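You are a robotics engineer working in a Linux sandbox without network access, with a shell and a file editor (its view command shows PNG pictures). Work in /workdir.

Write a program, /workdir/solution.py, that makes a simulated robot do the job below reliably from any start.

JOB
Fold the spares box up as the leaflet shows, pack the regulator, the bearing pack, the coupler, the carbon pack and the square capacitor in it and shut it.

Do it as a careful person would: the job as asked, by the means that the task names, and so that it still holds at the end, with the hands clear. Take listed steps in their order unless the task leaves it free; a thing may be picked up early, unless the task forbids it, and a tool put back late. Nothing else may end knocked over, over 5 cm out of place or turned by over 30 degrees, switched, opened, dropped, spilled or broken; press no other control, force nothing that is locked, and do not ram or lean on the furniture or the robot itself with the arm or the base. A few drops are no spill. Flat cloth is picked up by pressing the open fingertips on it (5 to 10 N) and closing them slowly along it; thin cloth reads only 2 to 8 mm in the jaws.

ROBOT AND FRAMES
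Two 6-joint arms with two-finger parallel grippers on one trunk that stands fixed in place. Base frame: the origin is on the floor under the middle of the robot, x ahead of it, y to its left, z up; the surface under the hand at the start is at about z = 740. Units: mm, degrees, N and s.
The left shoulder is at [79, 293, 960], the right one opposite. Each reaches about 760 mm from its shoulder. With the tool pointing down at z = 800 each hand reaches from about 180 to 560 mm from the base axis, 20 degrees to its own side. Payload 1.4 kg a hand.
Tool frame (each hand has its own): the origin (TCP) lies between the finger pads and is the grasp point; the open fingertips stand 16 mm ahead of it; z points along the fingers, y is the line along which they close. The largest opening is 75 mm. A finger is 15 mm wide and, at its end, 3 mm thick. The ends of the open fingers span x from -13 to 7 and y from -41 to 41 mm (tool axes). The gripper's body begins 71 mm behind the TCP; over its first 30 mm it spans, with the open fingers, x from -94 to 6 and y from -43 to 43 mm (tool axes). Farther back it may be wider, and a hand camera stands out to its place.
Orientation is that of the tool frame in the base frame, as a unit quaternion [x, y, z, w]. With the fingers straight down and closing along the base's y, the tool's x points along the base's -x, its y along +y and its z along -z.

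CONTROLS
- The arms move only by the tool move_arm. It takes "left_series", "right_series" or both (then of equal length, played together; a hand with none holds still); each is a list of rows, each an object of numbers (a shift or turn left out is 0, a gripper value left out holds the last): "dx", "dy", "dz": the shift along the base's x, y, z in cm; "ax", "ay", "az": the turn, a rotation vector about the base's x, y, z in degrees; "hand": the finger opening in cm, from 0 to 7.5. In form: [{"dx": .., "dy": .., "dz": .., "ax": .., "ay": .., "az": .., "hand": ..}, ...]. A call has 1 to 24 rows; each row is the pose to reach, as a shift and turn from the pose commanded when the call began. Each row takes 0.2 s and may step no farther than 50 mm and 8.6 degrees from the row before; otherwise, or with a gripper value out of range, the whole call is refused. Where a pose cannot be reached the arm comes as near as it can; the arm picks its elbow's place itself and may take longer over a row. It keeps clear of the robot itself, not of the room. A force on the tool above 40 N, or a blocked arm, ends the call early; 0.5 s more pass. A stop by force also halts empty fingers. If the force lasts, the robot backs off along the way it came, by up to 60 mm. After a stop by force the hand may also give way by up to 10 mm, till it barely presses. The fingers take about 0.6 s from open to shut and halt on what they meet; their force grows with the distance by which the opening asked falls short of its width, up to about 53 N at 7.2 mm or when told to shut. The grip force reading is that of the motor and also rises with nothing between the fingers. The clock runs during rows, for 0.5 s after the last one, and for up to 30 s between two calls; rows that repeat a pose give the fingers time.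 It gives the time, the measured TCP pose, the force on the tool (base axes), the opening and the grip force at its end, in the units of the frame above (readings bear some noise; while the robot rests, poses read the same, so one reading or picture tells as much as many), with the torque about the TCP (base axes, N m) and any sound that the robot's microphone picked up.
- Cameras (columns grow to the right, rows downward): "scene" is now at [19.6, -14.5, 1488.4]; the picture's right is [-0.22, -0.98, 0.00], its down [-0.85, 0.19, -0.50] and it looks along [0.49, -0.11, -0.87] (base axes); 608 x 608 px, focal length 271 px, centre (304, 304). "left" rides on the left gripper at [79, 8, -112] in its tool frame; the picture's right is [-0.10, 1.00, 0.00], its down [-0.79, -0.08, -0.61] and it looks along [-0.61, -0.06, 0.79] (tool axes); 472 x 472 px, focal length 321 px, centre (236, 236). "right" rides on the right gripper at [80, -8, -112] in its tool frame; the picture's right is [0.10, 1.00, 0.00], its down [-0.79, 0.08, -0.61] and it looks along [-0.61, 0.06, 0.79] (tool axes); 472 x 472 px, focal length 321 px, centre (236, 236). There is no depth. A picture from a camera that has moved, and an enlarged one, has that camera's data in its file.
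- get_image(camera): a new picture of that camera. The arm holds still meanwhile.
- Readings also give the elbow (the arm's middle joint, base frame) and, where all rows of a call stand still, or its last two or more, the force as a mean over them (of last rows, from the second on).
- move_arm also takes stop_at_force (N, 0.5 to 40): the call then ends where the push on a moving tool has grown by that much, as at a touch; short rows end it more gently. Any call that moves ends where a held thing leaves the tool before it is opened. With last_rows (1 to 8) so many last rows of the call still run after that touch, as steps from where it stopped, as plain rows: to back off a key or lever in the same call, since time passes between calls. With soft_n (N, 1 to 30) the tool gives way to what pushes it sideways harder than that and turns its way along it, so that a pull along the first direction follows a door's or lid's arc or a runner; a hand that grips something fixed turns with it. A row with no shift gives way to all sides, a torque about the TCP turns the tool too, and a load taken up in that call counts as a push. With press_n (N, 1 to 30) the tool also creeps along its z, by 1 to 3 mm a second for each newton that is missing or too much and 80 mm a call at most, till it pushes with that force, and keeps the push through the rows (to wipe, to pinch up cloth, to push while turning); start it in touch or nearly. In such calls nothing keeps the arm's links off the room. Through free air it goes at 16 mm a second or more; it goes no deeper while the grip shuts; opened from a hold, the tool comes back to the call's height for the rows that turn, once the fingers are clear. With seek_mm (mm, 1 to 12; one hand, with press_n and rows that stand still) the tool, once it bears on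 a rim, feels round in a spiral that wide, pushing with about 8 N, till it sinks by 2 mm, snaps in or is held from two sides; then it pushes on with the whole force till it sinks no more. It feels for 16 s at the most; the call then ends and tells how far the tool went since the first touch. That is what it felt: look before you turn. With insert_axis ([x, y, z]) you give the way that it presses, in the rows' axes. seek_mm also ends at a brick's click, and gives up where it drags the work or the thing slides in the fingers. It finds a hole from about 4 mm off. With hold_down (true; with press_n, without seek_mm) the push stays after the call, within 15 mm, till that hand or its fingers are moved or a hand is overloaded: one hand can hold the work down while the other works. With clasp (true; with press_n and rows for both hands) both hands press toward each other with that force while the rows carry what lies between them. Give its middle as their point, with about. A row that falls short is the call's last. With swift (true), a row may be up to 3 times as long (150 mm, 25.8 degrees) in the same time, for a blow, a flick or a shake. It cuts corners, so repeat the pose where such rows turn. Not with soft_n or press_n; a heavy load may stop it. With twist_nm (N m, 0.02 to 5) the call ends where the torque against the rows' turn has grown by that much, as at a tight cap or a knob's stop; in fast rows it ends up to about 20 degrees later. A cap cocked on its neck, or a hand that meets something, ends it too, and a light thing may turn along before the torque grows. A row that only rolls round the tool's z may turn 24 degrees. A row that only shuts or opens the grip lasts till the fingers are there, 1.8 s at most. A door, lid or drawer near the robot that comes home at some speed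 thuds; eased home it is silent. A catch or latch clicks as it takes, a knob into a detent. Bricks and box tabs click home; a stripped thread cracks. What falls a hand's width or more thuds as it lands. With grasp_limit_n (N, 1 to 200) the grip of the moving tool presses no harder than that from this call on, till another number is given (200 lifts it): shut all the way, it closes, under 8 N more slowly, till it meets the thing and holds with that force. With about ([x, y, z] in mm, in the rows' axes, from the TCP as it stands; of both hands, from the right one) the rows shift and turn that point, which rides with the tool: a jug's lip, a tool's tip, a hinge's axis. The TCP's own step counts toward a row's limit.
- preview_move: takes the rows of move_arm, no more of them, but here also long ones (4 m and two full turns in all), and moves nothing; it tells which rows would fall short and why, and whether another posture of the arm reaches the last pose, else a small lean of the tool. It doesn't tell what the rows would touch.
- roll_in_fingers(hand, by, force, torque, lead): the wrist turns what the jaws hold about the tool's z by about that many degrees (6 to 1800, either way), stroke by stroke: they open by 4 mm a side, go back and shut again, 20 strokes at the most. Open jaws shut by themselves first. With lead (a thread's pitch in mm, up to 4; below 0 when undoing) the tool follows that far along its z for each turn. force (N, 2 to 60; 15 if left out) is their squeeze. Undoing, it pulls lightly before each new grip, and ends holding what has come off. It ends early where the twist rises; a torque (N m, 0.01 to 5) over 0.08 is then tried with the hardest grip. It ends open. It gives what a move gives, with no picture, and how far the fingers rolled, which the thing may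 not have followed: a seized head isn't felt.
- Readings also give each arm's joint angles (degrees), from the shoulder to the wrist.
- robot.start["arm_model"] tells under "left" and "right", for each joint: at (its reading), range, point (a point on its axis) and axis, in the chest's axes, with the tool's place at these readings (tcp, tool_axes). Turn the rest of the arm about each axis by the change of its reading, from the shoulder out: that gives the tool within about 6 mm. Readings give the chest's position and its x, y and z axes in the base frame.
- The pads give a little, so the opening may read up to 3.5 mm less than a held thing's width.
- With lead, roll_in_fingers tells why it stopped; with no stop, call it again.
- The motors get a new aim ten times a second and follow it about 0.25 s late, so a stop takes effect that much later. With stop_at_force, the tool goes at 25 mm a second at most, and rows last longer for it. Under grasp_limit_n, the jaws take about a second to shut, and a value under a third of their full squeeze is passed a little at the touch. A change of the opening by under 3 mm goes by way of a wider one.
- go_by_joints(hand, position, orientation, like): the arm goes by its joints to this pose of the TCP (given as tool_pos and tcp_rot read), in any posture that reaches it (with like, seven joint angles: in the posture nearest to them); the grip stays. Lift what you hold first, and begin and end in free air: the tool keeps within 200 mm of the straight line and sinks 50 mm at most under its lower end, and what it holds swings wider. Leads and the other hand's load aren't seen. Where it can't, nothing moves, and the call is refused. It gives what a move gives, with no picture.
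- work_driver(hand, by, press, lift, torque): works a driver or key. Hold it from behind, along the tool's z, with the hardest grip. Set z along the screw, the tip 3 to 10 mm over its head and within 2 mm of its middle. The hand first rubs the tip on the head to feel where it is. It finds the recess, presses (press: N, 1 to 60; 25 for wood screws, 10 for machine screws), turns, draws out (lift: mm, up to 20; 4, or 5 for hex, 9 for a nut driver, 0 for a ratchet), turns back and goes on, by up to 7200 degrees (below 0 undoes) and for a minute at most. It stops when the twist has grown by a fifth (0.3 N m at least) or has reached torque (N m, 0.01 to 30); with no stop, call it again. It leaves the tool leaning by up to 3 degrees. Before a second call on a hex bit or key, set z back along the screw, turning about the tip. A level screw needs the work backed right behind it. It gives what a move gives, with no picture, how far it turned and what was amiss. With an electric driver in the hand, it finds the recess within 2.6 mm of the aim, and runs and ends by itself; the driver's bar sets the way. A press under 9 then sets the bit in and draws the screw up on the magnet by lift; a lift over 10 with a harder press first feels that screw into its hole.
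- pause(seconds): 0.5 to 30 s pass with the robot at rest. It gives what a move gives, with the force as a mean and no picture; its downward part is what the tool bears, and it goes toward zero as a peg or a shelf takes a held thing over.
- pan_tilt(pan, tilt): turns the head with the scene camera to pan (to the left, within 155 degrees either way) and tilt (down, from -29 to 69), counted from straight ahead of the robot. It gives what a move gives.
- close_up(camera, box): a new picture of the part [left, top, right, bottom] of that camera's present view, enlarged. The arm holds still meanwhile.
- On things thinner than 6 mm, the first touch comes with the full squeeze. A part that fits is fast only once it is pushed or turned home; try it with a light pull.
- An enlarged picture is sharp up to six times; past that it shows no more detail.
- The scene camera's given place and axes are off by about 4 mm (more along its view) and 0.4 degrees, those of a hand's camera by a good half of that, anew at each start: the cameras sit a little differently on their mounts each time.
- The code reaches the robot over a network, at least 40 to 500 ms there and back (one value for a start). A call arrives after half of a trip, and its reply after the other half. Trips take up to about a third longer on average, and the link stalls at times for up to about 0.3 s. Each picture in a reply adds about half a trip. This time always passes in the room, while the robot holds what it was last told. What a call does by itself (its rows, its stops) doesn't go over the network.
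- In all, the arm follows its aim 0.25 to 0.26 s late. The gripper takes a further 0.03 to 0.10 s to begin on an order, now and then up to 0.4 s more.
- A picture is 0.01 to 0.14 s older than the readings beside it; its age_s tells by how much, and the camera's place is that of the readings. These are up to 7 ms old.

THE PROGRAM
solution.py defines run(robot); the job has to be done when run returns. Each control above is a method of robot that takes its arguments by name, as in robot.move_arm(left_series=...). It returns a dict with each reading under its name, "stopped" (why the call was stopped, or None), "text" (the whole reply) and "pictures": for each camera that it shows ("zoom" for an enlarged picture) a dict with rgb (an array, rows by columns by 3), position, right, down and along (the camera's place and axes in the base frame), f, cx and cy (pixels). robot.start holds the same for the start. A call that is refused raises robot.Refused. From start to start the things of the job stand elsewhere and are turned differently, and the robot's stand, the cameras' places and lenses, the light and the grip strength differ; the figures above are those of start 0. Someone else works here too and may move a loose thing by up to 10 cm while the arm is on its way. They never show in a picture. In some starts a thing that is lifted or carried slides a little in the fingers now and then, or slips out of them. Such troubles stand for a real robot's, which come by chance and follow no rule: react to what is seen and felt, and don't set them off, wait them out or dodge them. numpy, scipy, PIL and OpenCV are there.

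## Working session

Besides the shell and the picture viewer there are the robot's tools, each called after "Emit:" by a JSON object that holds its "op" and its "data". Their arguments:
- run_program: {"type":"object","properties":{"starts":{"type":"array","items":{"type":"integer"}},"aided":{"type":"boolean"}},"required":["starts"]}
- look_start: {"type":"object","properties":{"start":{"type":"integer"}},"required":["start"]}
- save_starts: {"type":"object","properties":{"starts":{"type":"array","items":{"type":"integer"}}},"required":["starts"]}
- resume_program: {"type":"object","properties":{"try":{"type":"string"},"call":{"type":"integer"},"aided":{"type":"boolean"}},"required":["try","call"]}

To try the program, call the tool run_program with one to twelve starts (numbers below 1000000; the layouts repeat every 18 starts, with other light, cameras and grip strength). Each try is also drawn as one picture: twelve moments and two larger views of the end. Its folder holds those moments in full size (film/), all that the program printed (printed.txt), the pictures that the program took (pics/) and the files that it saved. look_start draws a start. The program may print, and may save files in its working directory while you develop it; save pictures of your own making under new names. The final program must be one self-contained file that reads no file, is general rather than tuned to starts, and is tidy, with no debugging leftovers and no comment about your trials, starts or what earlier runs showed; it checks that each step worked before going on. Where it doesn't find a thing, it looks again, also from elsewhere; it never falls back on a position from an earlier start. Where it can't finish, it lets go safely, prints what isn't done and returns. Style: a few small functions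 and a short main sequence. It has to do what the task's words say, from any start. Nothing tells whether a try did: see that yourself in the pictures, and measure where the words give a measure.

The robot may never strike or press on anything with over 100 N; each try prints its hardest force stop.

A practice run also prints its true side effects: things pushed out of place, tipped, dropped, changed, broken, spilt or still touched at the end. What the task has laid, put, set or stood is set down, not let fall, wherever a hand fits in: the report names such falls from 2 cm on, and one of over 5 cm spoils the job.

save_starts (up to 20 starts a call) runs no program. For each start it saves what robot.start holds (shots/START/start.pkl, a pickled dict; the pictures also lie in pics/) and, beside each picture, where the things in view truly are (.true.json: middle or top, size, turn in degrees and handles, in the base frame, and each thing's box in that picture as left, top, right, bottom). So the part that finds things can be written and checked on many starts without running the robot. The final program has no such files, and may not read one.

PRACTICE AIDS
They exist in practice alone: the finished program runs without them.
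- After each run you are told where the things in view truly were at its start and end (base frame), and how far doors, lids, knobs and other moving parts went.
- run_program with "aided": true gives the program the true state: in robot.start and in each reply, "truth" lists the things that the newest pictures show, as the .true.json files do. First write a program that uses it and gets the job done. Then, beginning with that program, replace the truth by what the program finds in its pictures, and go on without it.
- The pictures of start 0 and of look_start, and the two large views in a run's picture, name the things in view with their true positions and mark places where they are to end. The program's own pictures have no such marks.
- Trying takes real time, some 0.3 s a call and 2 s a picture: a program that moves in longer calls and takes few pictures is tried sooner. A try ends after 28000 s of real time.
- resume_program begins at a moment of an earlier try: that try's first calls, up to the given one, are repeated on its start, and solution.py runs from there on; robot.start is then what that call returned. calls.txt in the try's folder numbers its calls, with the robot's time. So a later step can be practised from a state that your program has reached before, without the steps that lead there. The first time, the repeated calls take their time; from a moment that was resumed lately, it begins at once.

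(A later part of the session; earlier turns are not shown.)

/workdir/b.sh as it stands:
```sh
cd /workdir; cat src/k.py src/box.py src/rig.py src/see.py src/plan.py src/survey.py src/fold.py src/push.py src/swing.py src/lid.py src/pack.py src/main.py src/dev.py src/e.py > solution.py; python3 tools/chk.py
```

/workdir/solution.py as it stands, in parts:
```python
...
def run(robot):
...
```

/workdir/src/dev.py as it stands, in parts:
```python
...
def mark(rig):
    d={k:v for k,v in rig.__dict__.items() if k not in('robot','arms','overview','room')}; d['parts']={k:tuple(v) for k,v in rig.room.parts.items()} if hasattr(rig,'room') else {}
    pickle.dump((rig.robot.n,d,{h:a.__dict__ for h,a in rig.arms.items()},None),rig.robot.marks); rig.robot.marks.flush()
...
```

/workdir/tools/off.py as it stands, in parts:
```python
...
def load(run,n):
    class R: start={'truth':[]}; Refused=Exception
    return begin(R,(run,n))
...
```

```bash
cd /workdir && cat src/survey.py src/fold.py src/push.py
```

```text
def grid(low, high, cell, height=TABLE):
    x, y = np.mgrid[low[0]:high[0]:cell, low[1]:high[1]:cell]
    return np.dstack([x, y, np.full(x.shape, height)])


def seen_on(view, state, points):
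    """The logarithms of the colours that a picture shows at a grid of points, and where it shows any."""
    pixels = view.project(state, points)
    return np.log(sample(view.smooth, pixels, 0) + 8), sample(view.covered, pixels, 1) == 0


def opened(mask, size):
    return cv2.morphologyEx(mask.astype(np.uint8), cv2.MORPH_OPEN, np.ones((size, size))) > 0


def largest(mask):
    labels = cv2.connectedComponents(mask.astype(np.uint8))[1]
    return mask & (labels == np.bincount(labels[mask], minlength=1).argmax())


def inwards(mask):
    return cv2.distanceTransform(mask.astype(np.uint8), cv2.DIST_L2, 5)


CELL = 4
MAP = grid((-200, -1000), (1200, 1000), CELL)


def cells_of(points):
    cell = np.clip(np.round((points - MAP[0, 0])[..., :2] / CELL), 0, np.subtract(MAP.shape[:2], 1)).astype(int)
    return cell[..., 0], cell[..., 1]


class Room:
    """The table as the head sees it: its near edge, its walls, the card, and whatever else stands on it."""

    def __init__(self, view, state):
        colour, self.known = seen_on(view, state, MAP)
        red, green, blue = cv2.GaussianBlur(colour, (0, 0), 1).transpose(2, 0, 1)
        near = self.known & (MAP[..., 0] > 200) & (np.hypot(MAP[..., 0], MAP[..., 1]) < 800)
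        bare = near & (red - green < np.quantile((red - green)[near], 0.2))
        redder, browner = (shade - np.median(shade[bare]) for shade in (red - green, red - blue))
        seeds = 1 * opened(abs(redder) < 0.045, 3) + 2 * opened(abs(redder) > 0.08, 2)
        regions = cv2.watershed(np.exp(colour).clip(0, 255).astype(np.uint8), np.where(self.known, seeds, 2).astype(np.int32))
        self.bare = opened(regions == 1, 3)
        self.square_up(MAP[opened(self.bare, 7) & (MAP[..., 0] > PLATE[1][0])])
        self.card = largest(opened(self.known & (browner > 0.3) & (self.inside_edge(MAP) > 8) & (self.off_walls(MAP) > 8), 3))
        self.open = (cv2.GaussianBlur((self.bare | self.card) * 1.0, (0, 0), 35 / CELL) > 0.3) & (self.inside_edge(MAP) > 0)
        self.parts, self.clear = {}, np.full(self.bare.shape, 999.0)

    def square_up(self, cells):
        """Find the rectangle whose sides the bare table follows farthest."""
        ways = rot(Z, np.arange(0, 360, 0.5)) @ X
        ahead = cells[::2] @ ways.T
        ends = np.sort(ahead, axis=0)[-8]
        length = (ahead > ends - 12).sum(0) * 2 * CELL**2 / 12
        sides = np.arange(0, 720, 180) + length.reshape(4, -1).sum(0).argmax()
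        front = sides[ends[sides].argmin()]
        self.edge = ways[front], ends[front]
        self.walls = [(ways[i], ends[i]) for i in sides if i != front and length[i] > 300]

    def chart(self, covered):
        """Note how far each cell is from the things that must be left alone."""
        taken = opened(self.known & ~self.bare & ~covered & (self.inside_edge(MAP) > 12) & (self.off_walls(MAP) > 12), 5)
        self.clear = CELL * (inwards(~taken) - inwards(taken))

    def inside_edge(self, points):
        return self.edge[1] - points @ self.edge[0]

    def off_walls(self, points):
        return np.min([end - points @ way for way, end in self.walls + [(Z, 3000)]], axis=0)

    def distance(self, points):
        """The distance to the walls and to other things, taken to rise at 60 degrees from where they are seen to begin."""
        return np.minimum(self.off_walls(points), 0.87 * self.clear[cells_of(points)] + 0.5 * (points[..., 2] - TABLE))

    def things(self):
        parts = list(self.parts.values())
        return (np.array([part.centre for part in parts]),
                np.array([np.hypot(*part.size[:2]) / 2 - 4 for part in parts])) if parts else None


def find_blank(room):
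    """The place and turn at which the flat blank covers the most card and the least bare table."""
    found, worth = [], (room.card * 1.0 - room.bare).astype(np.float32)
    for yaw in np.arange(-180, 180, 2) + heading(room.edge[0]) % 360:
        shape = panel_at(grid((-340, -340), (341, 341), CELL) @ rot(Z, yaw)) >= 0
        cover = cv2.filter2D(worth, -1, shape.astype(np.float32), borderType=cv2.BORDER_CONSTANT)
        found.append((cover.max(), *MAP.reshape(-1, 3)[cover.argmax(), :2], yaw))
    return max(found)[1:]


# The parts in their order: length, width and height of the body, colour, and place in the box.
Kind = namedtuple("Kind", "size colour berth")
KINDS = {"regulator": Kind((44, 44, 21), "white", (-46, 38)), "bearing pack": Kind((40, 40, 18), "blue", (-48, -34)),
         "coupler": Kind((40, 40, 17), "black", (4, 0)), "carbon pack": Kind((50, 28, 20), "green", (46, -36)),
         "square capacitor": Kind((38, 20, 28), "black", (49, 40))}
Part = namedtuple("Part", "centre yaw size score", defaults=(1,))


def corners_of(name, part):
    ring = polar(0.5, np.arange(0, 360, 15)) if name == "coupler" else span(-0.5, 0.5, -0.5, 0.5)
    return part.centre + np.array([(x, y, z) for x, y in ring for z in (-0.5, 0.5)]) * part.size @ rot(Z, part.yaw).T


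def likeness(colour, cell, tint):
    """How much each cell of a map looks like a part of this colour, from 0 to 1."""
    red, green, blue = colour.transpose(2, 0, 1)
    ground = cv2.medianBlur((colour * 45).astype(np.uint8), int(60 / cell) * 2 + 1) / 45
    lighter, grey = green - ground[..., 1], np.interp(np.ptp(colour, axis=2), (0.3, 0.42), (1, 0))
    plain = {"white": np.interp(lighter, (0.05, 0.2), (0, 1)) * grey, "black": np.interp(lighter, (-0.45, -0.2), (1, 0)) * grey}
    if tint in plain:
        return plain[tint]
    greener = green - red - np.maximum(ground[..., 1] - ground[..., 0], 0.05)
    hue = np.minimum(blue - green - 0.12, 2 * greener) if tint == "blue" else np.minimum(greener, green - blue + 0.15)
    hue = np.interp(hue, (0.08, 0.2), (0, 1))
    return np.maximum(hue, sum(plain.values()) * (inwards(~opened(hue > 0.5, int(6 / cell))) < 15 / cell))


def edge_ways(image, strong):
    """For each cell, how sharp an edge runs there, split by the way that it faces."""
    dx, dy = np.gradient(np.atleast_3d(image), axis=(0, 1))
    ways = np.dstack([(dx * dx - dy * dy).sum(2), 2 * (dx * dy).sum(2)])
    return ways / (np.linalg.norm(ways, axis=2, keepdims=True) + strong**2)


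def stencil(name, part, eye, cell, half):
    """What a part looks like in a level map through its middle: its outline's edges, and its colour inside but not around."""
    sight = corners_of(name, part) - eye
    spots = (eye + sight * (part.centre[2] - eye[2]) / sight[:, 2:] - part.centre)[:, 1::-1] / cell + half
    shape = np.zeros((2 * half + 1,) * 2, np.uint8)
    cv2.fillConvexPoly(shape, cv2.convexHull((spots * 16).astype(np.int32)), 1, shift=4)
    edges, around = edge_ways(cv2.GaussianBlur(shape * 1.0, (0, 0), 1), 1), (shape == 0) & (inwards(shape == 0) < 7 / cell)
    return np.dstack([edges / np.linalg.norm(edges, axis=2).sum(), shape / shape.sum() - around / around.sum()])


def sightings(rig, view, name, about, radius, cell=1.0):
    """The places near a point of the table where a part may lie, the best fit first."""
    size, half, slack = KINDS[name].size, int(52 / cell), int(14 / cell)
    points = grid(about - radius - 70, about + radius + 70, cell, TABLE + size[2] / 2)
    colour, known = seen_on(view, rig.state, points)
    marks = np.dstack([edge_ways(colour, 0.06), likeness(colour, cell, KINDS[name].colour)]) * known[..., None]
    blobs = cv2.GaussianBlur(marks[..., 2], (0, 0), 11 / cell) - cv2.GaussianBlur(marks[..., 2], (0, 0), 24 / cell)
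    blobs *= (np.linalg.norm((points - about)[..., :2], axis=2) < radius) & rig.room.open[cells_of(points)]
    for part in (part for key, part in rig.room.parts.items() if key != name):
        blobs *= np.linalg.norm(points - part.centre, axis=2) > 22
    peaks = np.argwhere((blobs == cv2.dilate(blobs, np.ones((slack, slack)))) & (blobs > 0.1))
    found, eye = [], view.pose(rig.state)[0]
    for i, j in peaks:
        near, fits = marks[i - half - slack:i + half + slack + 1, j - half - slack:j + half + slack + 1].astype(np.float32), []
        for yaw in [0] if name == "coupler" else range(0, 90 if size[0] == size[1] else 180, int(4 * cell)):
            shape = stencil(name, Part(points[i, j], yaw, size), eye, cell, half).astype(np.float32)
            _, score, _, (dj, di) = cv2.minMaxLoc(cv2.matchTemplate(near, shape, cv2.TM_CCORR))
            fits.append(Part(points[i + di - slack, j + dj - slack], yaw, size, score / 2))
        found.append(best(fits))
    return sorted(found, key=lambda part: -part.score)


def lookout(side, spot):
    """A high pose from which a hand's camera sees a spot on the table."""
    way = (spot - BASE[side])[:2]
    return Step(*forward(side, np.array([heading(way), -5, 10, np.interp(np.linalg.norm(way), (250, 700), (66, 22)), 0, 0]))[:2], 75)


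def lookouts(rig):
    """Pictures of the table in reach: from the head, then from each hand and the head as the arms swing about."""
    reach = MAP[rig.room.bare & (np.min([np.linalg.norm(MAP - BASE[side], axis=2) for side in HANDS], axis=0) < 800)
                & (MAP[..., 0] > PLATE[1][0])]
    yield scene_view(rig, reach)
    for side, pan in product(HANDS, (-25, 25)):
        pose = lookout(side, BASE[side] + rot(Z, pan) @ X * 500)
        if ease(rig, side, [pose], card_spots(rig.state)) > 0:
            travel(rig, side, pose)
            views = hand_view(rig, side), scene_view(rig, reach)
            park(rig, side)
            yield from views


def locate(rig, name):
    """Find a part anywhere on the table."""
    for view in lookouts(rig):
        found = [part for rough in sightings(rig, view, name, np.array([450, 0, TABLE]), 680, 2.5)[:3] if rough.score > 0.25
                 for part in sightings(rig, scene_view(rig, rough.centre[None]) if view.camera == "scene" else view, name, rough.centre, 25)]
        [note(rig, f"{name[:3]} {part.score:.2f}", part=(name, part)) for part in sorted(found, key=lambda p: -p.score)[:1]]
        if found and best(found).score > 0.45:
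            rig.room.parts[name] = best(found)
            return
    raise Trouble(f"the {name} is not to be seen")


def survey(rig):
    """Draw the arms back and find the table, the blank and the parts."""
    for side, pan in zip(HANDS, (-5, -45)):
        rig.move(side, [parked(side, pan)], 40)
    for _ in range(2):
        rig.overview = View(rig, "scene", rig.robot.get_image(camera="scene")["pictures"]["scene"])
        rig.room = Room(rig.overview, rig.state)
        park(rig, *HANDS)
    rig.state[PLACE] = find_blank(rig.room)
    for name in reversed(KINDS):
        locate(rig, name)
    covered = CELL * inwards(panel_at((MAP - (*rig.state[:2], 0)) @ rot(Z, rig.state[2])) < 0) < 14
    rig.room.chart(covered | (cdist(MAP.reshape(-1, 3), rig.room.things()[0]).min(1) < 48).reshape(covered.shape))
    if estimate(rig, [box_view(rig)]) < 0.35:
        raise Trouble("the blank is not to be seen")


def calibrate(rig):
    """Let each hand look at the blank from afar and from close by, to learn how far it is from where it reads."""
    for side in HANDS:
        views = [View(rig, side, rig.robot.get_image(camera=side)["pictures"][side])]
        travel(rig, side, lookout(side, panel_frames(rig.state)["floor"][1]))
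        rig.arms[side].camera_shift = camera_shift(views + [hand_view(rig, side), View(rig, side, rig.robot.start["pictures"][side])])
        estimate(rig, [hand_view(rig, side)])
        for rolls in ((-60, -30), (30, 60)):
            plan = plans(rig, rig.state, hold_path, dict(HOLDS, y=(-110, -50), roll=rolls), sides=[side])[0]
            travel(rig, side, raised(plan.path(rig.state)[0][0], 50)._replace(width=75))
            estimate(rig, [hand_view(rig, side)])
        park(rig, side)
        note(rig, f"{rig.state[ERROR[side]]} {rig.state[MOUNT[side]]} {rig.arms[side].camera_shift}")


def stance(state, name, along, flip, skew):
    """For a hand at a panel's crease, its jaws closing across it, a maker of steps.

    A step puts a fingertip (1 the outer, -1 the inner, 0 between them) so far out from the crease and so far up.
    """
    parent, out, crease, outline = PANELS[name]
    R, t = panel_frames(state)[parent]
    axis = np.cross(out, Z)
    origin = t + (middle_of(name) + np.multiply.outer(along, axis) + np.multiply.outer(np.abs(skew), Z / 10)) @ R.T
    upright = rot(Z, flip) @ rot(out, skew) @ np.c_[-axis, out, -Z]
    plane = R @ np.c_[out, Z]

    def step(place, lean, width, finger=0, force=(0, 0), gap=None):
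        place = place - polar(finger * (width if gap is None else gap) / 2, -lean)
        return Step(origin + place @ plane.T, R @ rot(axis, -lean) @ upright, width, plane @ force)
    return step


def depth_of(name):
    _, out, crease, outline = PANELS[name]
    return max(np.array(outline) @ out[:2]) - crease


def middle_of(name):
    """The point of a crease that lies across from the middle of the flap's far edge."""
    _, out, _, outline = PANELS[name]
    corners = np.c_[outline, np.zeros(len(outline))]
    return corners[corners @ out > max(corners @ out) - 1].mean(0) - out * depth_of(name)


def squeeze_shapes(depth, pin, bite, angles, most_lean):
    """Fold angle, lean and opening at which jaws pinned beside the crease hold the flap, as far as they can."""
    for angle in angles:
        face = polar(CARD / 2, angle - 90) + (pin, -CARD / 2)
        edge, tip = polar(depth, angle) + face, polar(depth - bite, angle) + face
        lean = heading(edge) - np.degrees(np.arcsin(min(1, bite / np.hypot(*edge))))
        lean = heading(tip) if angle - heading(tip) > 90 else lean
        if lean > most_lean or edge @ polar(1, lean) < 5:
            return
        yield angle, -lean, max(edge @ polar(1, lean), tip @ polar(1, lean))


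STANCES = dict(along=(-50, -25, 0, 25, 50), flip=(0, 180), skew=(0, 6, -6, 13, -13, 20, -20))
PRESS = (0, -25)


def let_go(at, foot, lean):
    return [at(foot, 0.85 * lean, 75, -1, (0, -8)), at((foot[0], 6), 0.7 * lean, 75, -1), at((foot[0], 70), -4, 75, -1)]


def shifted(steps, shift):
    return [step._replace(tip=step.tip + shift) for step in steps]


def touch_down(rig, side, land):
    """Land, once more where the jaws have missed their aim, and tell how far beside it they stand."""
    lead = np.zeros(3)
    for first in (1, -2, -2, -2):
        rig.move(side, shifted(land[first:], lead), 7)
        miss = (rig.tool(side).tip - land[-1].tip) * (1, 1, 0)
        lead -= 0.8 * miss
        if abs(miss @ land[-1].axes[:, 1]) < 1.8:
            break
    return miss


def peel_path(state, side, name, width=66, level=2, **how):
    """Clamp a flat flap between one fingertip at its edge and one that pins the card, and tip it up."""
    at, depth = stance(state, name, **how), depth_of(name)
    foot = depth + 3 - width, CARD / 2
    return ([at((depth + 5, up), 6, 75, 1) for up in (55, 9, -CARD / 2)],
            [at(foot, level - tilt, width - 7 - tilt / 4, -1, PRESS, width) for tilt in (4, 9, 15, 22, 29, 36, 42)],
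            let_go(at, foot, -40))


def family(name):
    """A flap, the panel that bears it, and the panels that it bears."""
    return [each for each in NAMES if name in (each, PANELS[each][0])] + [PANELS[name][0]]


def peel_planner(rig, name):
    return single(rig, partial(peel_path, name=name), STANCES, family(name))


def roll_flap(rig, side, steps, name):
    """Roll the jaws over the pinning fingertip. It presses as hard as the arm may, and they grip as hard as it holds."""
    arm, more = rig.arms[side], 1
    for step in steps:
        force, tilt = more * step.force, abs(step.axes[2, 1])
        press = -force[2] * joint_load(side, inverse(side, step.tip, step.axes)[0], force)[1]
        hard = step.force[2] < -20
        rig.move(side, [step._replace(force=force)], 6, grip=press * np.interp(tilt, (0.05, 0.25), (0.65, 0.46)) if hard else 18, rest=1)
        more = np.clip(more + hard * (29 - 8 * tilt - np.linalg.norm(arm.force)) / 60, 0.6, 1.25)
        note(rig, f"{arm.opening:.0f}/{now(rig, name)}")


def peel(rig, name):
    """Rock the jaws level until both fingertips bear, close them on the flap's edge, and tip it up."""
    plan, = arrange(rig, peel_planner(rig, name))
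    side, arm, depth, lean, moments = plan.side, rig.arms[plan.side], depth_of(name), 6, []
    shift = touch_down(rig, side, approach(rig, plan)[0])
    at = stance(rig.state, name, *(plan.path.keywords[key] for key in STANCES))
    edge = partial(at, (depth + 5, -CARD / 2), finger=1, force=PRESS)
    while arm.grip < 11 and arm.opening > depth + 10 and lean > -5:
        shifted_over = max(moments) - moments[-1] if moments else 0
        closer = arm.width - 3.2 * (shifted_over > 0.3 or arm.width < 75)
        rig.move(side, shifted([edge(lean, arm.width), edge(lean, closer)], shift), 8, rest=1)
        moments.append(arm.moment @ rot(Z, rig.state[2]) @ np.cross(PANELS[name][1], Z))
        lean -= np.interp(max(moments) - moments[-1], (0.3, 1.2), (0.7, 0.2))
    _, roll, leave = plan.path(rig.state, width=arm.opening, level=lean + 1.5)
    roll_flap(rig, side, shifted(roll, shift), name)
    rig.move(side, shifted(leave, shift), 20)


def roll_over(at, foot, depth, pin, bite, angles):
    shapes = list(squeeze_shapes(depth, pin, bite, np.linspace(*angles, 100), 40))
    shapes = [shapes[i] for i in np.linspace(0, len(shapes) - 1, 9).astype(int)]
    return shapes[0], [at(foot, lean, width - np.interp(angle, (60, 135), (14, 5)), -1, PRESS if angles[0] < 36 else (0, -18), width)
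                       for angle, lean, width in shapes], let_go(at, foot, shapes[-1][1])


def flap(state, name):
    """A flap's depth and angle. The wall top and the inner wall fold as one flap."""
    return (53.4, state[ANGLE[name]] + state[ANGLE["inner wall"]]) if name == "wall top" else (depth_of(name), state[ANGLE[name]])


def squeeze_path(state, side, name, peak, **how):
    """Pin the card beside the crease with one fingertip and roll the flap over toward it with the other."""
    depth, angle = flap(state, name)
    at, edge = stance(lying(state), name, **how), polar(depth, angle)
    pin = min(75 - 6 - edge[0], depth + 8, 34 if name == "wall top" else 99)
    foot, lean = (-pin, CARD / 2), np.interp(angle, (28, 40), (-0.5, -4))
    bite = min(edge[1] + lean - 3, depth - 0.6 * pin)
    (_, start, gap), roll, leave = roll_over(at, foot, depth, pin, bite, (angle, peak))
    start = min(lean, start + 2)
    land = [at((-pin, up), lean, 75, -1) for up in (max(55, height_of(state, name) + 20), 12, CARD / 2)]
    press = 0, np.interp(angle, (25, 35), (-23, -16))
    catch = [at(foot, lean, 75, -1, (0, -10)), at(foot, start, 75, -1, press), at(foot, start, roll[0].width, -1, press, gap)]
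    return land, catch + roll, leave + [raised(leave[-1], 70 * ("lid" in name))]


def lying(state):
    return with_angles(state, {"front wall": 0, "back wall": 0, "lid": 0})


def height_of(state, name):
    return on_panels(state, RIM_PANEL, RIM_POINT)[RIM_PANEL == NAMES.index(name), 2].max() - TABLE


def snap_path(state, side, name, peak, **how):
    """Lower the raised front wall by a fingertip, catch the edge beyond it with the other finger, and press it flat."""
    at, raised_to = stance(lying(state), name, **how), state[ANGLE["front wall"]]
    pin = lambda slope, up=0: polar(29, slope) + (-48, CARD / 2 + up)
    land = [at(place, 10, 75, -1) for place in (pin(raised_to, 75), pin(raised_to, 5), pin(raised_to), pin(24))]
    catch = [at(pin(slope), 0.42 * slope, gap - 6, -1, (0, -press), gap) for slope, press, gap in ((24, 4, 62), (12, 12, 58), (0, 20, 55))]
    _, roll, leave = roll_over(at, pin(0), flap(state, name)[0], 19, 38, (50, peak))
    return land, catch + roll, leave


def squeeze(rig, name, peak, maker=squeeze_path):
    choices = STANCES if name in SIDES else dict(STANCES, along=(-12, 12))
    plan, = arrange(rig, single(rig, partial(maker, name=name, peak=peak), choices, NAMES if "lid" in name else family(name)))
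    land, roll, leave = approach(rig, plan)
    shift = touch_down(rig, plan.side, land)
    roll_flap(rig, plan.side, shifted(roll, shift), name)
    rig.robot.pause(seconds=8)
    rig.move(plan.side, shifted(leave, shift), 20)


def grab_path(state, side, name, peak, **how):
    """Take a flap that stands clear of the table between the pads and turn it up."""
    at = stance(lying(state), name, **how)
    land = [at((5, up), 40, 66, -1) for up in (130, 75, 46)]
    bend = [at((5, 4 + polar(width, 40)[1]), 40, width, -1) for width in (45, 28, 21, 14, 7)]
    bend += [at(polar(9, angle), 90 - angle, 0) for angle in np.linspace(50, peak, 4)]
    return land, bend, [at((6, 35), 25, 0), at((2, 45), 25, 60, -1), at((2, 130), 15, 60, -1)]


GRABS = dict(along=(-15, 15), flip=(0, 180), skew=(0, 15, -15, 30, -30, 45, -45))


def grab_planner(rig, name):
    return single(rig, partial(grab_path, name=name, peak=85), GRABS, ["lid", name])


def grab(rig, name):
    plan, = arrange(rig, grab_planner(rig, name))
    land, bend, leave = approach(rig, plan)
    rig.move(plan.side, land, 10)
    for stage in (bend[:2], bend[2:3], bend[3:4], bend[4:5], bend[5:6], bend[6:]):
        rig.move(plan.side, stage, 8, grip=30, rest=1)
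        tell(rig, "grab", plan.side)
    rig.move(plan.side, leave, 15)


DOWN = np.diag([-1.0, 1, -1])
SHUT_FINGERS = np.array([(x, y * (2.5 + up / 7), -up) for up in np.arange(0, 50, 4.0)
                         for x in (6, -6 - 0.9 * up) for y in (1, -1)])


def leaning(side, point, lean, sway=0):
    """The turn that makes hanging fingers at a point lean away from the shoulder and sway across that."""
    way = heading(point - BASE[side])
    return rot(Z, way) @ rot(Y, -lean) @ rot(X, sway) @ rot(Z, -way)


def with_angles(state, angles):
    state = state.copy()
    state[[ANGLE[name] for name in angles]] = list(angles.values())
    return state


def hold_path(state, side, x, y, roll, lean, sway):
    """Shut fingers come down on the floor of the box."""
    R, t = panel_frames(state)["floor"]
    spot = t + np.stack([x, y, x * 0 + CARD / 2], -1) @ R.T
    hold = Step(spot, leaning(side, spot, lean, sway) @ rot(Z, heading(spot - BASE[side]) + roll) @ DOWN, 0, -18 * Z)
    return [raised(hold, 75), raised(hold, 10), hold],


HOLDS = dict(x=(-50, 0, 50), y=(-110, -50, 0, 55, 150), roll=(-80, 0, 80), lean=(0, 15, 30, 42), sway=(-20, 0, 20))


def with_hold(rig, maker, choices, touches, holds):
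    """A planner for work of one hand that leaves the other room to hold the box down."""
    def planner(state):
        teams = []
        for work in plans(rig, state, maker, choices, touches)[:6]:
            if work.score < -5 or teams and worst(teams[-1]) > min(8, work.score):
                break
            beside = swept(work.side, sum(work.path(state)[:2], []), 25)
            teams.append((work, plans(rig, state, hold_path, holds, (), [other(work.side)], beside)[0]))
        return max(teams, key=worst, default=(work, work))
    return planner


@contextmanager
def held_down(rig, hold):
    above, near, down = hold.path(rig.state)[0]
    travel(rig, hold.side, above)
    rig.move(hold.side, [near, down._replace(force=-3 * Z)], 12)
    rig.move(hold.side, [down._replace(tip=rig.tool(hold.side).tip)], 12)
    yield
    rig.move(hold.side, [raised(down, 0), above], 15)


def ear_path(state, side, name, peak, first, last, lean, sway):
    """Shut fingers come down behind an ear and push it round its crease, low down and tips first."""
    _, out, crease, outline = PANELS[name]
    path = []
    for angle in np.linspace(state[ANGLE[name]] - 22, peak, 9):
        R, t = panel_frames(with_angles(state, {name: angle}))[name]
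        spot, push = t + R @ (out * (crease + 42) + (103 * np.sign(outline[0][0]), 0, -CARD / 2)), R[:, 2]
        axes = leaning(side, spot, lean, sway) @ rot(Z, heading(-push) + first + (last - first) * max(0, angle) / peak) @ DOWN
        ahead = np.degrees(np.arcsin(axes[..., :2, 2] @ push[:2]))
        axes = rot(unit(np.cross(push, Z)), np.maximum(0, np.interp(angle, (35, 90), (14, -25)) - ahead)) @ axes
        corners = SHUT_FINGERS @ np.swapaxes(axes, -1, -2)
        leading = np.where(corners[..., 2] < 34, corners @ R @ (Z - 0.5 * out), -99).argmax(-1)
        lead = np.einsum("...ij,...j->...i", axes, SHUT_FINGERS[leading])
        lead = lead + np.multiply.outer(np.maximum(0, (corners[..., :12, :] @ R @ out).min(-1) - lead @ R @ out), R @ out)
        force = push * np.interp(angle - state[ANGLE[name]], (0, 15), (0, 1.2))
        path.append(Step((spot - lead) * (1, 1, 0) + (TABLE + 13) * Z, axes, 0, force))
    off = path[-1]._replace(tip=path[-1].tip + (18 * R @ out - 12 * push) * (1, 1, 0))
    return [raised(path[0], 60)], path, [raised(off, 0), raised(off, 60)]


EAR_PUSHES = dict(first=(-80, -30, 0, 30, 80), last=(-140, -110, -55, 0, 55, 110, 140), lean=(-28, -14, 0, 12, 24), sway=(-22, 0, 22))


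def ear_planner(rig, name):
    return with_hold(rig, partial(ear_path, name=name, peak=155), EAR_PUSHES, [name], HOLDS)


def push_ear(rig, name):
    work, hold = arrange(rig, ear_planner(rig, name))
    with held_down(rig, hold):
        _, push, leave = approach(rig, work)
        rig.move(work.side, push, 10, rest=12)
        tell(rig, "ear", work.side)
        rig.move(work.side, leave, 20)
    return {name: 87, PANELS[name][0]: 78}
```

```bash
cd /workdir && cat src/swing.py src/lid.py src/pack.py
```

```text
def pinch_path(state, side, name, moves, **how):
    """Pinch a standing wall, carry it through some moves (each a turn and a shift), and let go at the last."""
    at, out = stance(state, name, **how), polar(40, state[ANGLE[name]])[0]
    down = [at((out, 80), 0, 45), at((out, 18), 0, 45), at((out / 2, 18), 0, 22), at((0, 18), 0, 0)]

    def carried(step, R, t):
        return step._replace(tip=step.tip @ R.T + t, axes=R @ step.axes)
    up = [at((0, 18), 0, 0), at((2, 18), 0, 40), at((2, 80), 0, 40)]
    return down, [carried(down[-1], *move) for move in moves], [carried(step, *moves[-1]) for step in up]


def tipping(state, name, angle):
    """The move of the tray that folds a crease to this angle while its flap stays on the table."""
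    (R, t), (S, s) = (panel_frames(with_angles(state, {name: a}))[name] for a in (0, angle))
    return R @ S.T, t - R @ S.T @ s


PINCHES = dict(along=(-55, -25, 0, 25, 55), flip=(0, 180), skew=(0, 10, -10, 20, -20, 30, -30))


def sliding(state, place):
    """The moves that take the box step by step to another place."""
    R, t = panel_frames(state)["floor"]
    frames = [panel_frames(between)["floor"] for between in np.linspace(state, placed(state, place), 7)]
    return [(S @ R.T, s - S @ R.T @ t + up * Z) for (S, s), up in zip(frames + frames[-1:], [6] * 7 + [0])]


def upright_sides(state):
    return [wall for wall in SIDES if state[ANGLE[wall]] > 55]


def pinches(rig, state, moves):
    return [plan for wall in upright_sides(state)
            for plan in plans(rig, state, partial(pinch_path, name=wall, moves=moves), PINCHES, NAMES)]


def slide(rig, stop):
    plan = best(pinches(rig, rig.state, sliding(rig.state, stop)))
    down, along, up = approach(rig, plan)
    rig.move(plan.side, down, 12, grip=30, rest=2)
    rig.move(plan.side, along, 12, grip=30, rest=2)
    rig.state[PLACE] = stop
    rig.move(plan.side, up, 12, grip=30)
    review(rig)


PLACES = np.array(list(product(range(265, 561, 20), range(-320, 321, 20), range(-25, 246, 10))), float)


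def placed(state, place):
    return np.r_[place, state[3:]]


def apart(places, place):
    return np.linalg.norm((places - place) * (1, 1, 2), axis=-1)


def box_room(rig, places):
    """The least room that the box would have at some places, to the things about it and before it would tip off the table."""
    middle = places * (1, 1, 0)
    spots = on_panels(placed(lying(rig.state), 0 * Z), RIM_PANEL[::5], RIM_POINT[::5]) @ rot(Z, -places[..., 2]) + middle[..., None, :]
    gaps = [np.linalg.norm(spots - part.centre, axis=-1) - np.hypot(*part.size[:2]) / 2 - 6
            for name, part in rig.room.parts.items() if name not in rig.packed]
    gaps = np.min([rig.room.distance(spots * (1, 1, 0) + TABLE * Z) - 15, to_robot(spots) - 20, *gaps], axis=(0, -1))
    return np.min([gaps, rig.room.inside_edge(spots.mean(-2)) - 70, rig.room.inside_edge(middle) - 55], axis=0)


def route(rig, start, end, stops, legs=3):
    """The stops on a way for the box from one place to another, each made with one pinch. Empty if there is none."""
    state, least = placed(rig.state, start), min(0, box_room(rig, start)) - 3
    stops = np.r_[[end], stops[np.argsort(apart(stops, start) ** 2 * (legs - 1) + apart(stops, end) ** 2)[:400 * (legs > 1)]]]
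    clear = np.min([box_room(rig, np.linspace(place, stops, 7)) for place in (start, end)], axis=(0, 1)) > least
    for stop in stops[clear][:13:4]:
        if best(pinches(rig, state, sliding(state, stop))).score > 0:
            rest = route(rig, stop, end, stops, legs - 1) if apart(stop, end) else []
            if rest or not apart(stop, end):
                return [stop] + rest
    return []


def better_place(rig, planner, score):
    """The route to the place for the box that best combines more ease for some work with a short way there."""
    here, places, tried = rig.state[PLACE], PLACES[box_room(rig, PLACES) > 0], set()
    hopes = np.minimum(10, max(score, -50) + apart(places, here))
    while upright_sides(rig.state) and np.any(better := hopes > max(score + 3, -4)):
        i = np.argmax(hopes - apart(places, here) / 50 + 99 * better)
        if i not in tried:
            tried.add(i)
            hopes = np.minimum(hopes, max(worst(planner(placed(rig.state, places[i]))), -50) + apart(places, places[i]))
        elif way := route(rig, here, places[i], places):
            return way
        else:
            hopes[apart(places, places[i]) < 30] = -99
    return []


def arrange(rig, planner):
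    """Slide the box to where some work is easy, unless it is easy enough here, and give the plans for that work."""
    team = planner(rig.state)
    for enough in (3, -1, -1, -1):
        if worst(team) >= enough:
            break
        way = better_place(rig, planner, worst(team))
        for stop in way:
            slide(rig, stop)
        if not way and worst(team) < -3:
            with ignoring(rig, *KINDS):
                way = better_place(rig, planner, worst(team))
            clear_table(rig, way)
        team = planner(rig.state)
    show(*team)
    if worst(team) < -8:
        raise Trouble("there is no room for the hands")
    return team


def bow_planner(rig, name, peak):
    """A planner for taking the tray by a side and tipping it onto a flat flap."""
    def planner(state):
        moves = [tipping(state, name, peak * share) for share in np.sin(np.linspace(0, np.pi, 9))]
        swung = on_panels(state, SPOT_PANEL, SPOTS)[SPOTS @ PANELS[name][1] < -150] @ moves[4][0].T + moves[4][1]
        card = swung, -15 if name == "front wall" else -50
        return [best(plan._replace(score=min(plan.score, ease(rig, plan.side, plan.path(state)[1][4:5], card), swing_room(state, moves)))
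                     for plan in pinches(rig, state, moves))]
    return planner


def swing_room(state, moves):
    spots = on_panels(state, SPOT_PANEL, SPOTS)
    stops = np.array([spots @ R.T + t for R, t in moves])
    return to_robot(np.linspace(stops[:-1], stops[1:], 8)).min() - 20


def bow(rig, name, peak):
    plan, = arrange(rig, bow_planner(rig, name, peak))
    down, tip, up = approach(rig, plan)
    rig.move(plan.side, down, 12, rest=3)
    rig.move(plan.side, [step._replace(force=-4 * Z) for step in tip[:5]], 10, rest=25)
    tell(rig, "tipped", plan.side)
    rig.move(plan.side, tip[5:] + up, 14)
    look_over(rig, name)


def look_over(rig, name):
    """Take a hand to where its camera sees a flap well."""
    R, t = panel_frames(rig.state)[name]
    spot = R @ middle_of(name) + t
    side = max(HANDS, key=lambda side: min(0, ease(rig, side, [lookout(side, spot)])) + np.linalg.norm(spot - BASE[side]) / 100)
    park(rig, other(side))
    travel(rig, side, lookout(side, spot))


def raise_path(state, side, **how):
    """A leaning finger goes under the front wall and raises it."""
    at, start = partial(stance(state, "front wall", **how), finger=1), state[ANGLE["front wall"]]
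    top = state[ANGLE["wall top"]] + state[ANGLE["inner wall"]]
    rise = []
    for angle in np.linspace(start, 84, 6):
        corner = polar(50, angle)
        up = max(5, corner[1] * 0.66)
        ends = [corner * min(1, up / corner[1]), corner, corner + polar(54, angle + top)]
        rise.append((max(x - (z - up) * np.tan(np.radians(LEAN)) for x, z in ends) + 2, up))
    clear = max(50, (polar(50, start) + polar(54, start + top))[0]) + 12
    return ([at((clear + 10, 80), LEAN, 75)], [at(place, LEAN, 75) for place in [(clear, 8)] + rise],
            [at(place, LEAN, 75) for place in ((45, 35), (85, 60), (90, 100))])


def roll_path(state, side, **how):
    """One finger raises the front wall, the other turns the inner wall down behind it, and the jaws press it home."""
    at, (above, rise, _) = partial(stance(state, "front wall", **how), finger=1), raise_path(state, side, **how)
    rise += [at((4, 34), LEAN, 48), at((4, 34), 34, 48), at((4, 33), 22, 46)]
    over = [at((3, 28), 15, 44), at((3, 22), 11, 42), at((3, 16), 7, 34), at((2, 14), 2, 27)]
    home = [at((x, 16), lean, width, force=(0, -5), gap=max(width, 10))
            for x, lean, width in ((8, -10, 29), (8, -10, 22), (8, -10, 16), (8, -10, 10), (8, -10, 0), (2, 0, 0), (1, 4, 0))]
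    return above, rise, over, home, [at((5, 16), -4, 0, force=(0, -5), gap=10)], [at((12, 14), 0, 36), at((12, 110), 0, 36)]


LEAN = 48
ROLLS = dict(along=(-10, 10), flip=(0, 180), skew=(0, 12, -12, 24, -24))
FLOOR_HOLDS = dict(HOLDS, y=(-10, 15))


def raise_wall(rig, name):
    choices = ROLLS if flap(rig.state, "wall top")[1] > 30 else dict(ROLLS, skew=(0, 6, -12, -24))
    work, hold = arrange(rig, with_hold(rig, raise_path, choices, NAMES, FLOOR_HOLDS))
    with held_down(rig, hold):
        _, rise, leave = approach(rig, work)
        rig.guide(work.side, rise, most=14)
        rig.move(work.side, leave, 15)


def roll_wall(rig, name):
    work, hold = arrange(rig, with_hold(rig, roll_path, ROLLS, NAMES, FLOOR_HOLDS))
    with held_down(rig, hold):
        _, rise, over, home, settle, leave = approach(rig, work)
        force = rig.guide(work.side, rise, most=14)
    park(rig, hold.side)
    rig.guide(work.side, [step._replace(force=force) for step in over], most=16)
    for step in home:
        rig.move(work.side, [step], 8, grip=30, rest=2)
        tell(rig, "home", work.side)
    rig.move(work.side, settle, 8, grip=8, rest=5)
    tell(rig, "soft", work.side)
    rig.move(work.side, leave, 15)
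    return FRONT


def clamp_path(state, side, **how):
    """Take the tray by its double front wall, lean out of the lid's way with loose jaws, and leave."""
    at = stance(state, "front wall", **how)
    return ([at((-3, 90), 0, 40), at((-3, 31), 0, 40), at((-3, 31), 0, 0)],
            [at((2, 32), 0, 28, 1), at((3, 38), 16, 40, 1), at((4, 40), 32, 45, 1)],
            [at((10, 52), 32, 45, 1), at((70, 75), 25, 45, 1), at((85, 155), 0, 45, 1)])


def on_lid(wall, lid, far):
    return polar(48, wall) + polar(far, wall + lid)


def lid_path(state, side, **how):
    """Shut fingers come from behind the lid's edge, raise the back wall by it, and bring the lid over."""
    at, walls = stance(state, "back wall", **how), np.linspace(state[ANGLE["back wall"]], 90, 6)

    def behind(wall, lid, gap=3):
        lean, short = np.interp(wall, (35, 75), (42, 26)), np.interp(lid, (10, 43), (32, 78))
        face = max(wall + lid, 98 - lean)
        tip = on_lid(wall, lid, 153) - polar(short, face) + polar(gap, face - 90)
        return at(tip, lean, 0, force=polar(1.7, face + 90))
    start = behind(walls[0], -2, 14)
    return ([drawn_back(start, 110), drawn_back(start, 0)],
            [behind(*angles) for angles in [*zip(walls, np.linspace(0, 10, 6)), (90, 20)]],
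            [behind(90, 32), behind(90, 43)], [behind(90, 51), behind(90, 58)])


def backing_path(state, side, lean, whole=False, **how):
    """Shut fingers stand on the table behind the box; the whole path also leads there from the lid, and away."""
    at = stance(state, "back wall", **how)
    come = [at((-30, 115), 26, 0), at((30, 85), lean, 0), at((26, 10), lean, 0)]
    stand = [at((10, 6), lean, 0), at((10, -1), lean, 0, force=(0, -17))]
    return (come, stand, [at((18, 6), lean, 0), at((30, 90), lean, 0)]) if whole else (stand,)


def tuck_path(state, side, **how):
    """One open finger keeps the lid down, the other presses the lid flap in, and together they take it into the box."""
    at = partial(stance(state, "front wall", **how), finger=-1)
    spot = lambda lid, far: polar(far, 90 - lid) + (-163, 50)
    return ([at((-66, 155), 0, 75), at(spot(65, 107), -2, 75, force=(0, -1))],
            [at(spot(66, 96), -3, 70, force=(-1.5, -1)), at(spot(66, 86), -3, 62, force=(-3.5, -1))],
            [at(spot(73, 86), 2, 62, force=(-3.5, -1)), at(spot(80, 86), 7, 62, force=(-3.5, -2))],
            [at(spot(81, 86), 7, 75, force=(0, -2)), at(spot(86, 86), 0, 75, force=(0, -6)), at(spot(92, 86), -5, 75, force=(0, -10))],
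            [at(spot(88, 86), -5, 75), at((-82, 130), 0, 75)])


LID_PUSHES = dict(along=(-40, 0, 40), flip=(0, 180), skew=(0, 15, -15, 30, -30))
CLAMPS = dict(along=(-60, 0, 60), flip=(0, 180), skew=(0, 15, -15, 30, -30, 40, -40))


def shut_planner(rig):
    """A planner for the four parts that the two hands play in shutting the lid."""
    def planner(state):
        lift = plans(rig, state, lid_path, LID_PUSHES, NAMES)[0]
        lift = lift._replace(score=min(lift.score, rig.room.inside_edge(panel_frames(state)["floor"][1]) - 105))
        if lift.score < -5:
            return [lift]
        front = [other(lift.side)]
        clamp = plans(rig, state, clamp_path, CLAMPS, NAMES, front, swept(lift.side, lift.path(state)[1], 5))[0]
        tuck = plans(rig, state, tuck_path, LID_PUSHES, NAMES, front)[0]
        beside = swept(tuck.side, sum(tuck.path(state)[:4], []), 15)
        return lift, clamp, tuck, plans(rig, state, backing_path, dict(LID_PUSHES, lean=(8, 16, 24)), NAMES, [lift.side], beside)[0]
    return planner


def shut(rig, name):
    lift, clamp, tuck, backing = arrange(rig, shut_planner(rig))
    front, rear = clamp.side, lift.side
    take, lean_out, leave = approach(rig, clamp)
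    rig.move(front, take, 12, grip=25, rest=6)
    reach, up, over, down = approach(rig, lift)
    for side, stage, pace in ((rear, reach, 15), (rear, up, 10), (front, lean_out, 8), (rear, over, 8),
                              (front, leave[:2], 12), (rear, down, 8), (front, leave[2:], 20)):
        rig.move(side, stage, pace)
        tell(rig, "lid", side)
    ajar = with_angles(rig.state, {"back wall": 90, "lid": 55, **dict.fromkeys(EARS, 90)})
    estimate(rig, [hand_view(rig, front), box_view(rig)], [unsettled(rig, ajar, "lid", 10)])
    above, on_top = tuck.path(rig.state)[0]
    rig.move(front, [above], 15)
    estimate(rig, [hand_view(rig, front)])
    (_, on_top), *press, off = tuck.path(rig.state)
    rig.move(front, [on_top], 8)
    come, stand, go = backing.path(rig.state, whole=True)
    rig.move(rear, come + stand, 12)
    for step in sum(press, []):
        rig.move(front, [step], 6, rest=1)
        tell(rig, "tuck", front)
    rig.robot.pause(seconds=10)
    rig.move(rear, go, 12)
    rig.move(front, off, 12)
    return {"lid": 89, "lid flap": 90}


def reach_path(state, side, part, spare, lean, turn, twist=0, tilt=0, short=0, goal=None, goals=None):
    """Jaws come down on both sides of a part, where it lies or where it is to lie."""
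    axes = rot(Z, part.yaw + turn + twist) @ rot(Y, -lean) @ rot(Z, tilt) @ DOWN
    foot = part.centre - part.size[2] / 2 * Z if goals is None else goals[np.int_(goal)]
    up = max(7, part.size[2] - 16) + abs(lean) / 16 + np.abs(tilt) / 6
    tip = foot + (9 - np.asarray(short))[..., None] * axes[..., 2] * (1, 1, 0) + np.multiply.outer(up, Z)
    low = Step(tip, axes, min(75, max(part.size[:2]) + spare))
    return [raised(drawn_back(low, 45), 45), raised(drawn_back(low, 15), 30), low],


LEANS = (-15, 0, 12, 22, 30, 36)
SQUARE = dict(turn=(0, 90, 180, 270), twist=(0, -8, 8))
ANYHOW = dict(SQUARE, twist=range(-40, 41, 8), tilt=(0, -20, 20), short=(0, 5, 10))


@contextmanager
def ignoring(rig, *names):
    """Leave parts out of the things to keep clear of."""
    parts = rig.room.parts
    rig.room.parts = {name: part for name, part in parts.items() if name not in names}
    try:
        yield parts[names[0]]
    finally:
        rig.room.parts = parts


def plan_carry(rig, state, name, goals=None):
    """The easiest plans to take a part up and to set it down level, in its berth or else at one of some places."""
    found, packing = [], goals is None
    goals, takes = (berth(state, name), SQUARE) if packing else (goals, ANYHOW)
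    takes = dict(takes, turn=range(0, 360, 10), twist=[0]) if name == "coupler" else takes
    puts = dict(SQUARE if packing else dict(turn=range(0, 360, 15)), goal=range(len(goals)))
    with ignoring(rig, name) as part:
        for side, lean in product(HANDS, LEANS if packing else LEANS + (43, 48, 52, 55)):
            pick = put = plans(rig, state, partial(reach_path, part=part, lean=lean, spare=30), takes, sides=[side])[0]
            if pick.score > -15:
                how = dict(part=part._replace(yaw=state[2]), lean=lean, spare=8, tilt=pick.path.keywords.get("tilt", 0), goals=goals)
                put = plans(rig, state, partial(reach_path, **how), puts, sides=[side])[0]
            found.append((min(pick.score, put.score, 8) - abs(lean - 15) / 8, (pick, put)))
    return max(found, key=lambda way: way[0])[1]


def aim_at(rig, name, part, pick):
    """Hover over a part until it is seen to lie still where the jaws are aimed, and tell where that is."""
    planned = part
    for tries in range(5):
        head = pick.path(rig.state, part=part)[0][0]
        rig.move(pick.side, [head], 15) if tries else travel(rig, pick.side, head)
        seen = sight_part(rig, pick.side, name, part)
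        period = 90 if part.size[0] == part.size[1] else 180
        twist = (name != "coupler") * ((seen.yaw - planned.yaw + period / 2) % period - period / 2)
        if np.linalg.norm(seen.centre - planned.centre) > 30 or abs(twist) > 15:
            break
        part, moved = seen._replace(yaw=planned.yaw + twist), np.linalg.norm(seen.centre - part.centre)
        if tries and moved < 4:
            return part
    raise Trouble(f"the {name} has moved")


def sight_part(rig, side, name, part):
    found = sightings(rig, hand_view(rig, side), name, part.centre, 45)
    [note(rig, f"hand {name[:3]} {part.score:.2f}", part=(name, part)) for part in found]
    if not found or found[0].score < 0.35:
        raise Trouble(f"the {name} is not under the hand")
    return found[0]


def carry(rig, name, pick, place):
    """Take a part up and set it down elsewhere."""
    side, arm = pick.side, rig.arms[pick.side]
    show(pick, place)
    if worst((pick, place)) < -15:
        raise Trouble(f"the {name} is out of reach")

    def holding(steps, pace, rest=0):
        rig.move(side, [step._replace(width=0) for step in steps], pace, grip=25, rest=rest)
        note(rig, f"w{arm.opening:.0f}")
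        if arm.opening < 12:
            raise Trouble(f"the {name} is not in the jaws")
    with ignoring(rig, name) as part:
        high, low, down = pick.path(rig.state, part=aim_at(rig, name, part, pick))[0]
        rig.move(side, [low, down], 12)
        holding([down], 12, rest=12)
        holding([low, high], 20)
        high, low, down = place.path(rig.state)[0]
        travel(rig, side, high._replace(width=0), grip=25)
        holding([low, down, down._replace(force=-2 * Z)], 10)
        rig.move(side, [step._replace(width=arm.opening + 12) for step in [down] * 4 + [low, high]], 12)
    goal = place.path.keywords["goals"][int(place.path.keywords["goal"])]
    rig.room.parts[name] = sight_part(rig, side, name, part._replace(centre=goal + part.size[2] / 2 * Z))


def to_box(rig, points, stops=()):
    """How far spots on the table are from the box, seen from above, where it stands and on its way through some stops."""
    stops = np.array([rig.state[PLACE]] * 2 + list(stops))
    states = [placed(rig.state, place) for place in np.unique(np.linspace(stops[:-1], stops[1:], 5).reshape(-1, 3), axis=0)]
    return np.min([cdist(points[:, :2], np.r_[on_panels(state, SPOT_PANEL, SPOTS), [state[PLACE]]][:, :2]).min(1) for state in states], 0)


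def to_shoulders(spots):
    return cdist(spots, list(BASE.values()))


def free_places(rig, name):
    """The places where a part would lie clear of everything else."""
    spots, others = MAP[::5, ::5].reshape(-1, 3), [part.centre for key, part in rig.room.parts.items() if key != name]
    return spots[(rig.room.distance(spots) > 50) & (rig.room.inside_edge(spots) > 45) & rig.room.known[cells_of(spots)]
                 & (cdist(spots, others).min(1) > 72) & (to_shoulders(spots).min(1) < 700) & (to_box(rig, spots) > 50)]


def clear_away(rig, name, stops):
    """Set a part aside if it lies on the blank or in the way that the box is to take."""
    spots = np.r_[[rig.room.parts[name].centre], free_places(rig, name)]
    worth = (np.minimum(to_box(rig, spots, stops), 65) + 2 * np.minimum(to_box(rig, spots), 65)
             - np.linalg.norm(spots - spots[0], axis=1) / 25 - np.maximum(to_shoulders(spots).min(1), 640) / 6)
    spots = spots[np.argsort(-worth)[:min(60, np.sum(worth > worth[0] + 15))]]
    for first in range(0, len(spots), 5):
        team = plan_carry(rig, rig.state, name, spots[first:first + 5])
        if worst(team) > -2:
            return carry(rig, name, *team)


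def berth(state, name):
    R, t = panel_frames(state)["floor"]
    return (t + R @ (*KINDS[name].berth, CARD / 2))[None]


def pack_planner(rig):
    """A planner for reaching every part's place in the box with a hand that leans little."""
    def planner(state):
        firm = Plan(rig.room.inside_edge(panel_frames(state)["floor"][1]) - 95, None, None)
        return [firm] + [plans(rig, state, partial(reach_path, part=part._replace(yaw=state[2]), lean=22, spare=8, goals=berth(state, name)),
                               dict(SQUARE, goal=[0]), sides=[min(HANDS, key=lambda side: np.linalg.norm(BASE[side] - part.centre))])[0]
                         for name, part in rig.room.parts.items()]
    return planner


def in_box(rig, name):
    R, t = panel_frames(rig.state)["floor"]
    return np.all(np.abs((corners_of(name, rig.room.parts[name]) - t) @ R)[:, :2] < (92, 82))


def pack(rig, name):
    """Put a part in its place in the box, or else where it can be taken up in a better way."""
    if not in_box(rig, name):
        team = plan_carry(rig, rig.state, name)
        if worst(team) < -2:
            spots = free_places(rig, name)
            spots = spots[np.argsort(to_shoulders(spots).max(1) - 2 * np.minimum(to_box(rig, spots), 90))]
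            team = plan_carry(rig, rig.state, name, spots[:36:3])
        carry(rig, name, *team)
```

```bash
cd /workdir && sed -i "s/hasattr(rig,'room')/getattr(rig,'room',None)/g" src/dev.py && sh b.sh && cat > /tmp/smoke.py <<'E'
import pickle,sys,glob,os
sys.path.insert(0,'/workdir'); os.chdir('/tmp')
import solution as S
st=pickle.load(open(glob.glob('/workdir/shots/0/start.pkl')[0],'rb'))
class R:
    start=st; Refused=KeyError
    def move_arm(s,**k): return dict(st,stopped=None,text='')
    def get_image(s,camera): return st
S.run(R())
E
python3 /tmp/smoke.py; cat /tmp/dbg.txt | cut -c1-300
```

```text
END AttributeError("'R' object has no attribute 'close_up'") [('lookouts', 938), ('scene_view', 539), ('f', 1837)] cpu 4
END AttributeError("'R' object has no attribute 'close_up'") [('lookouts', 938), ('scene_view', 539), ('f', 1837)]
```

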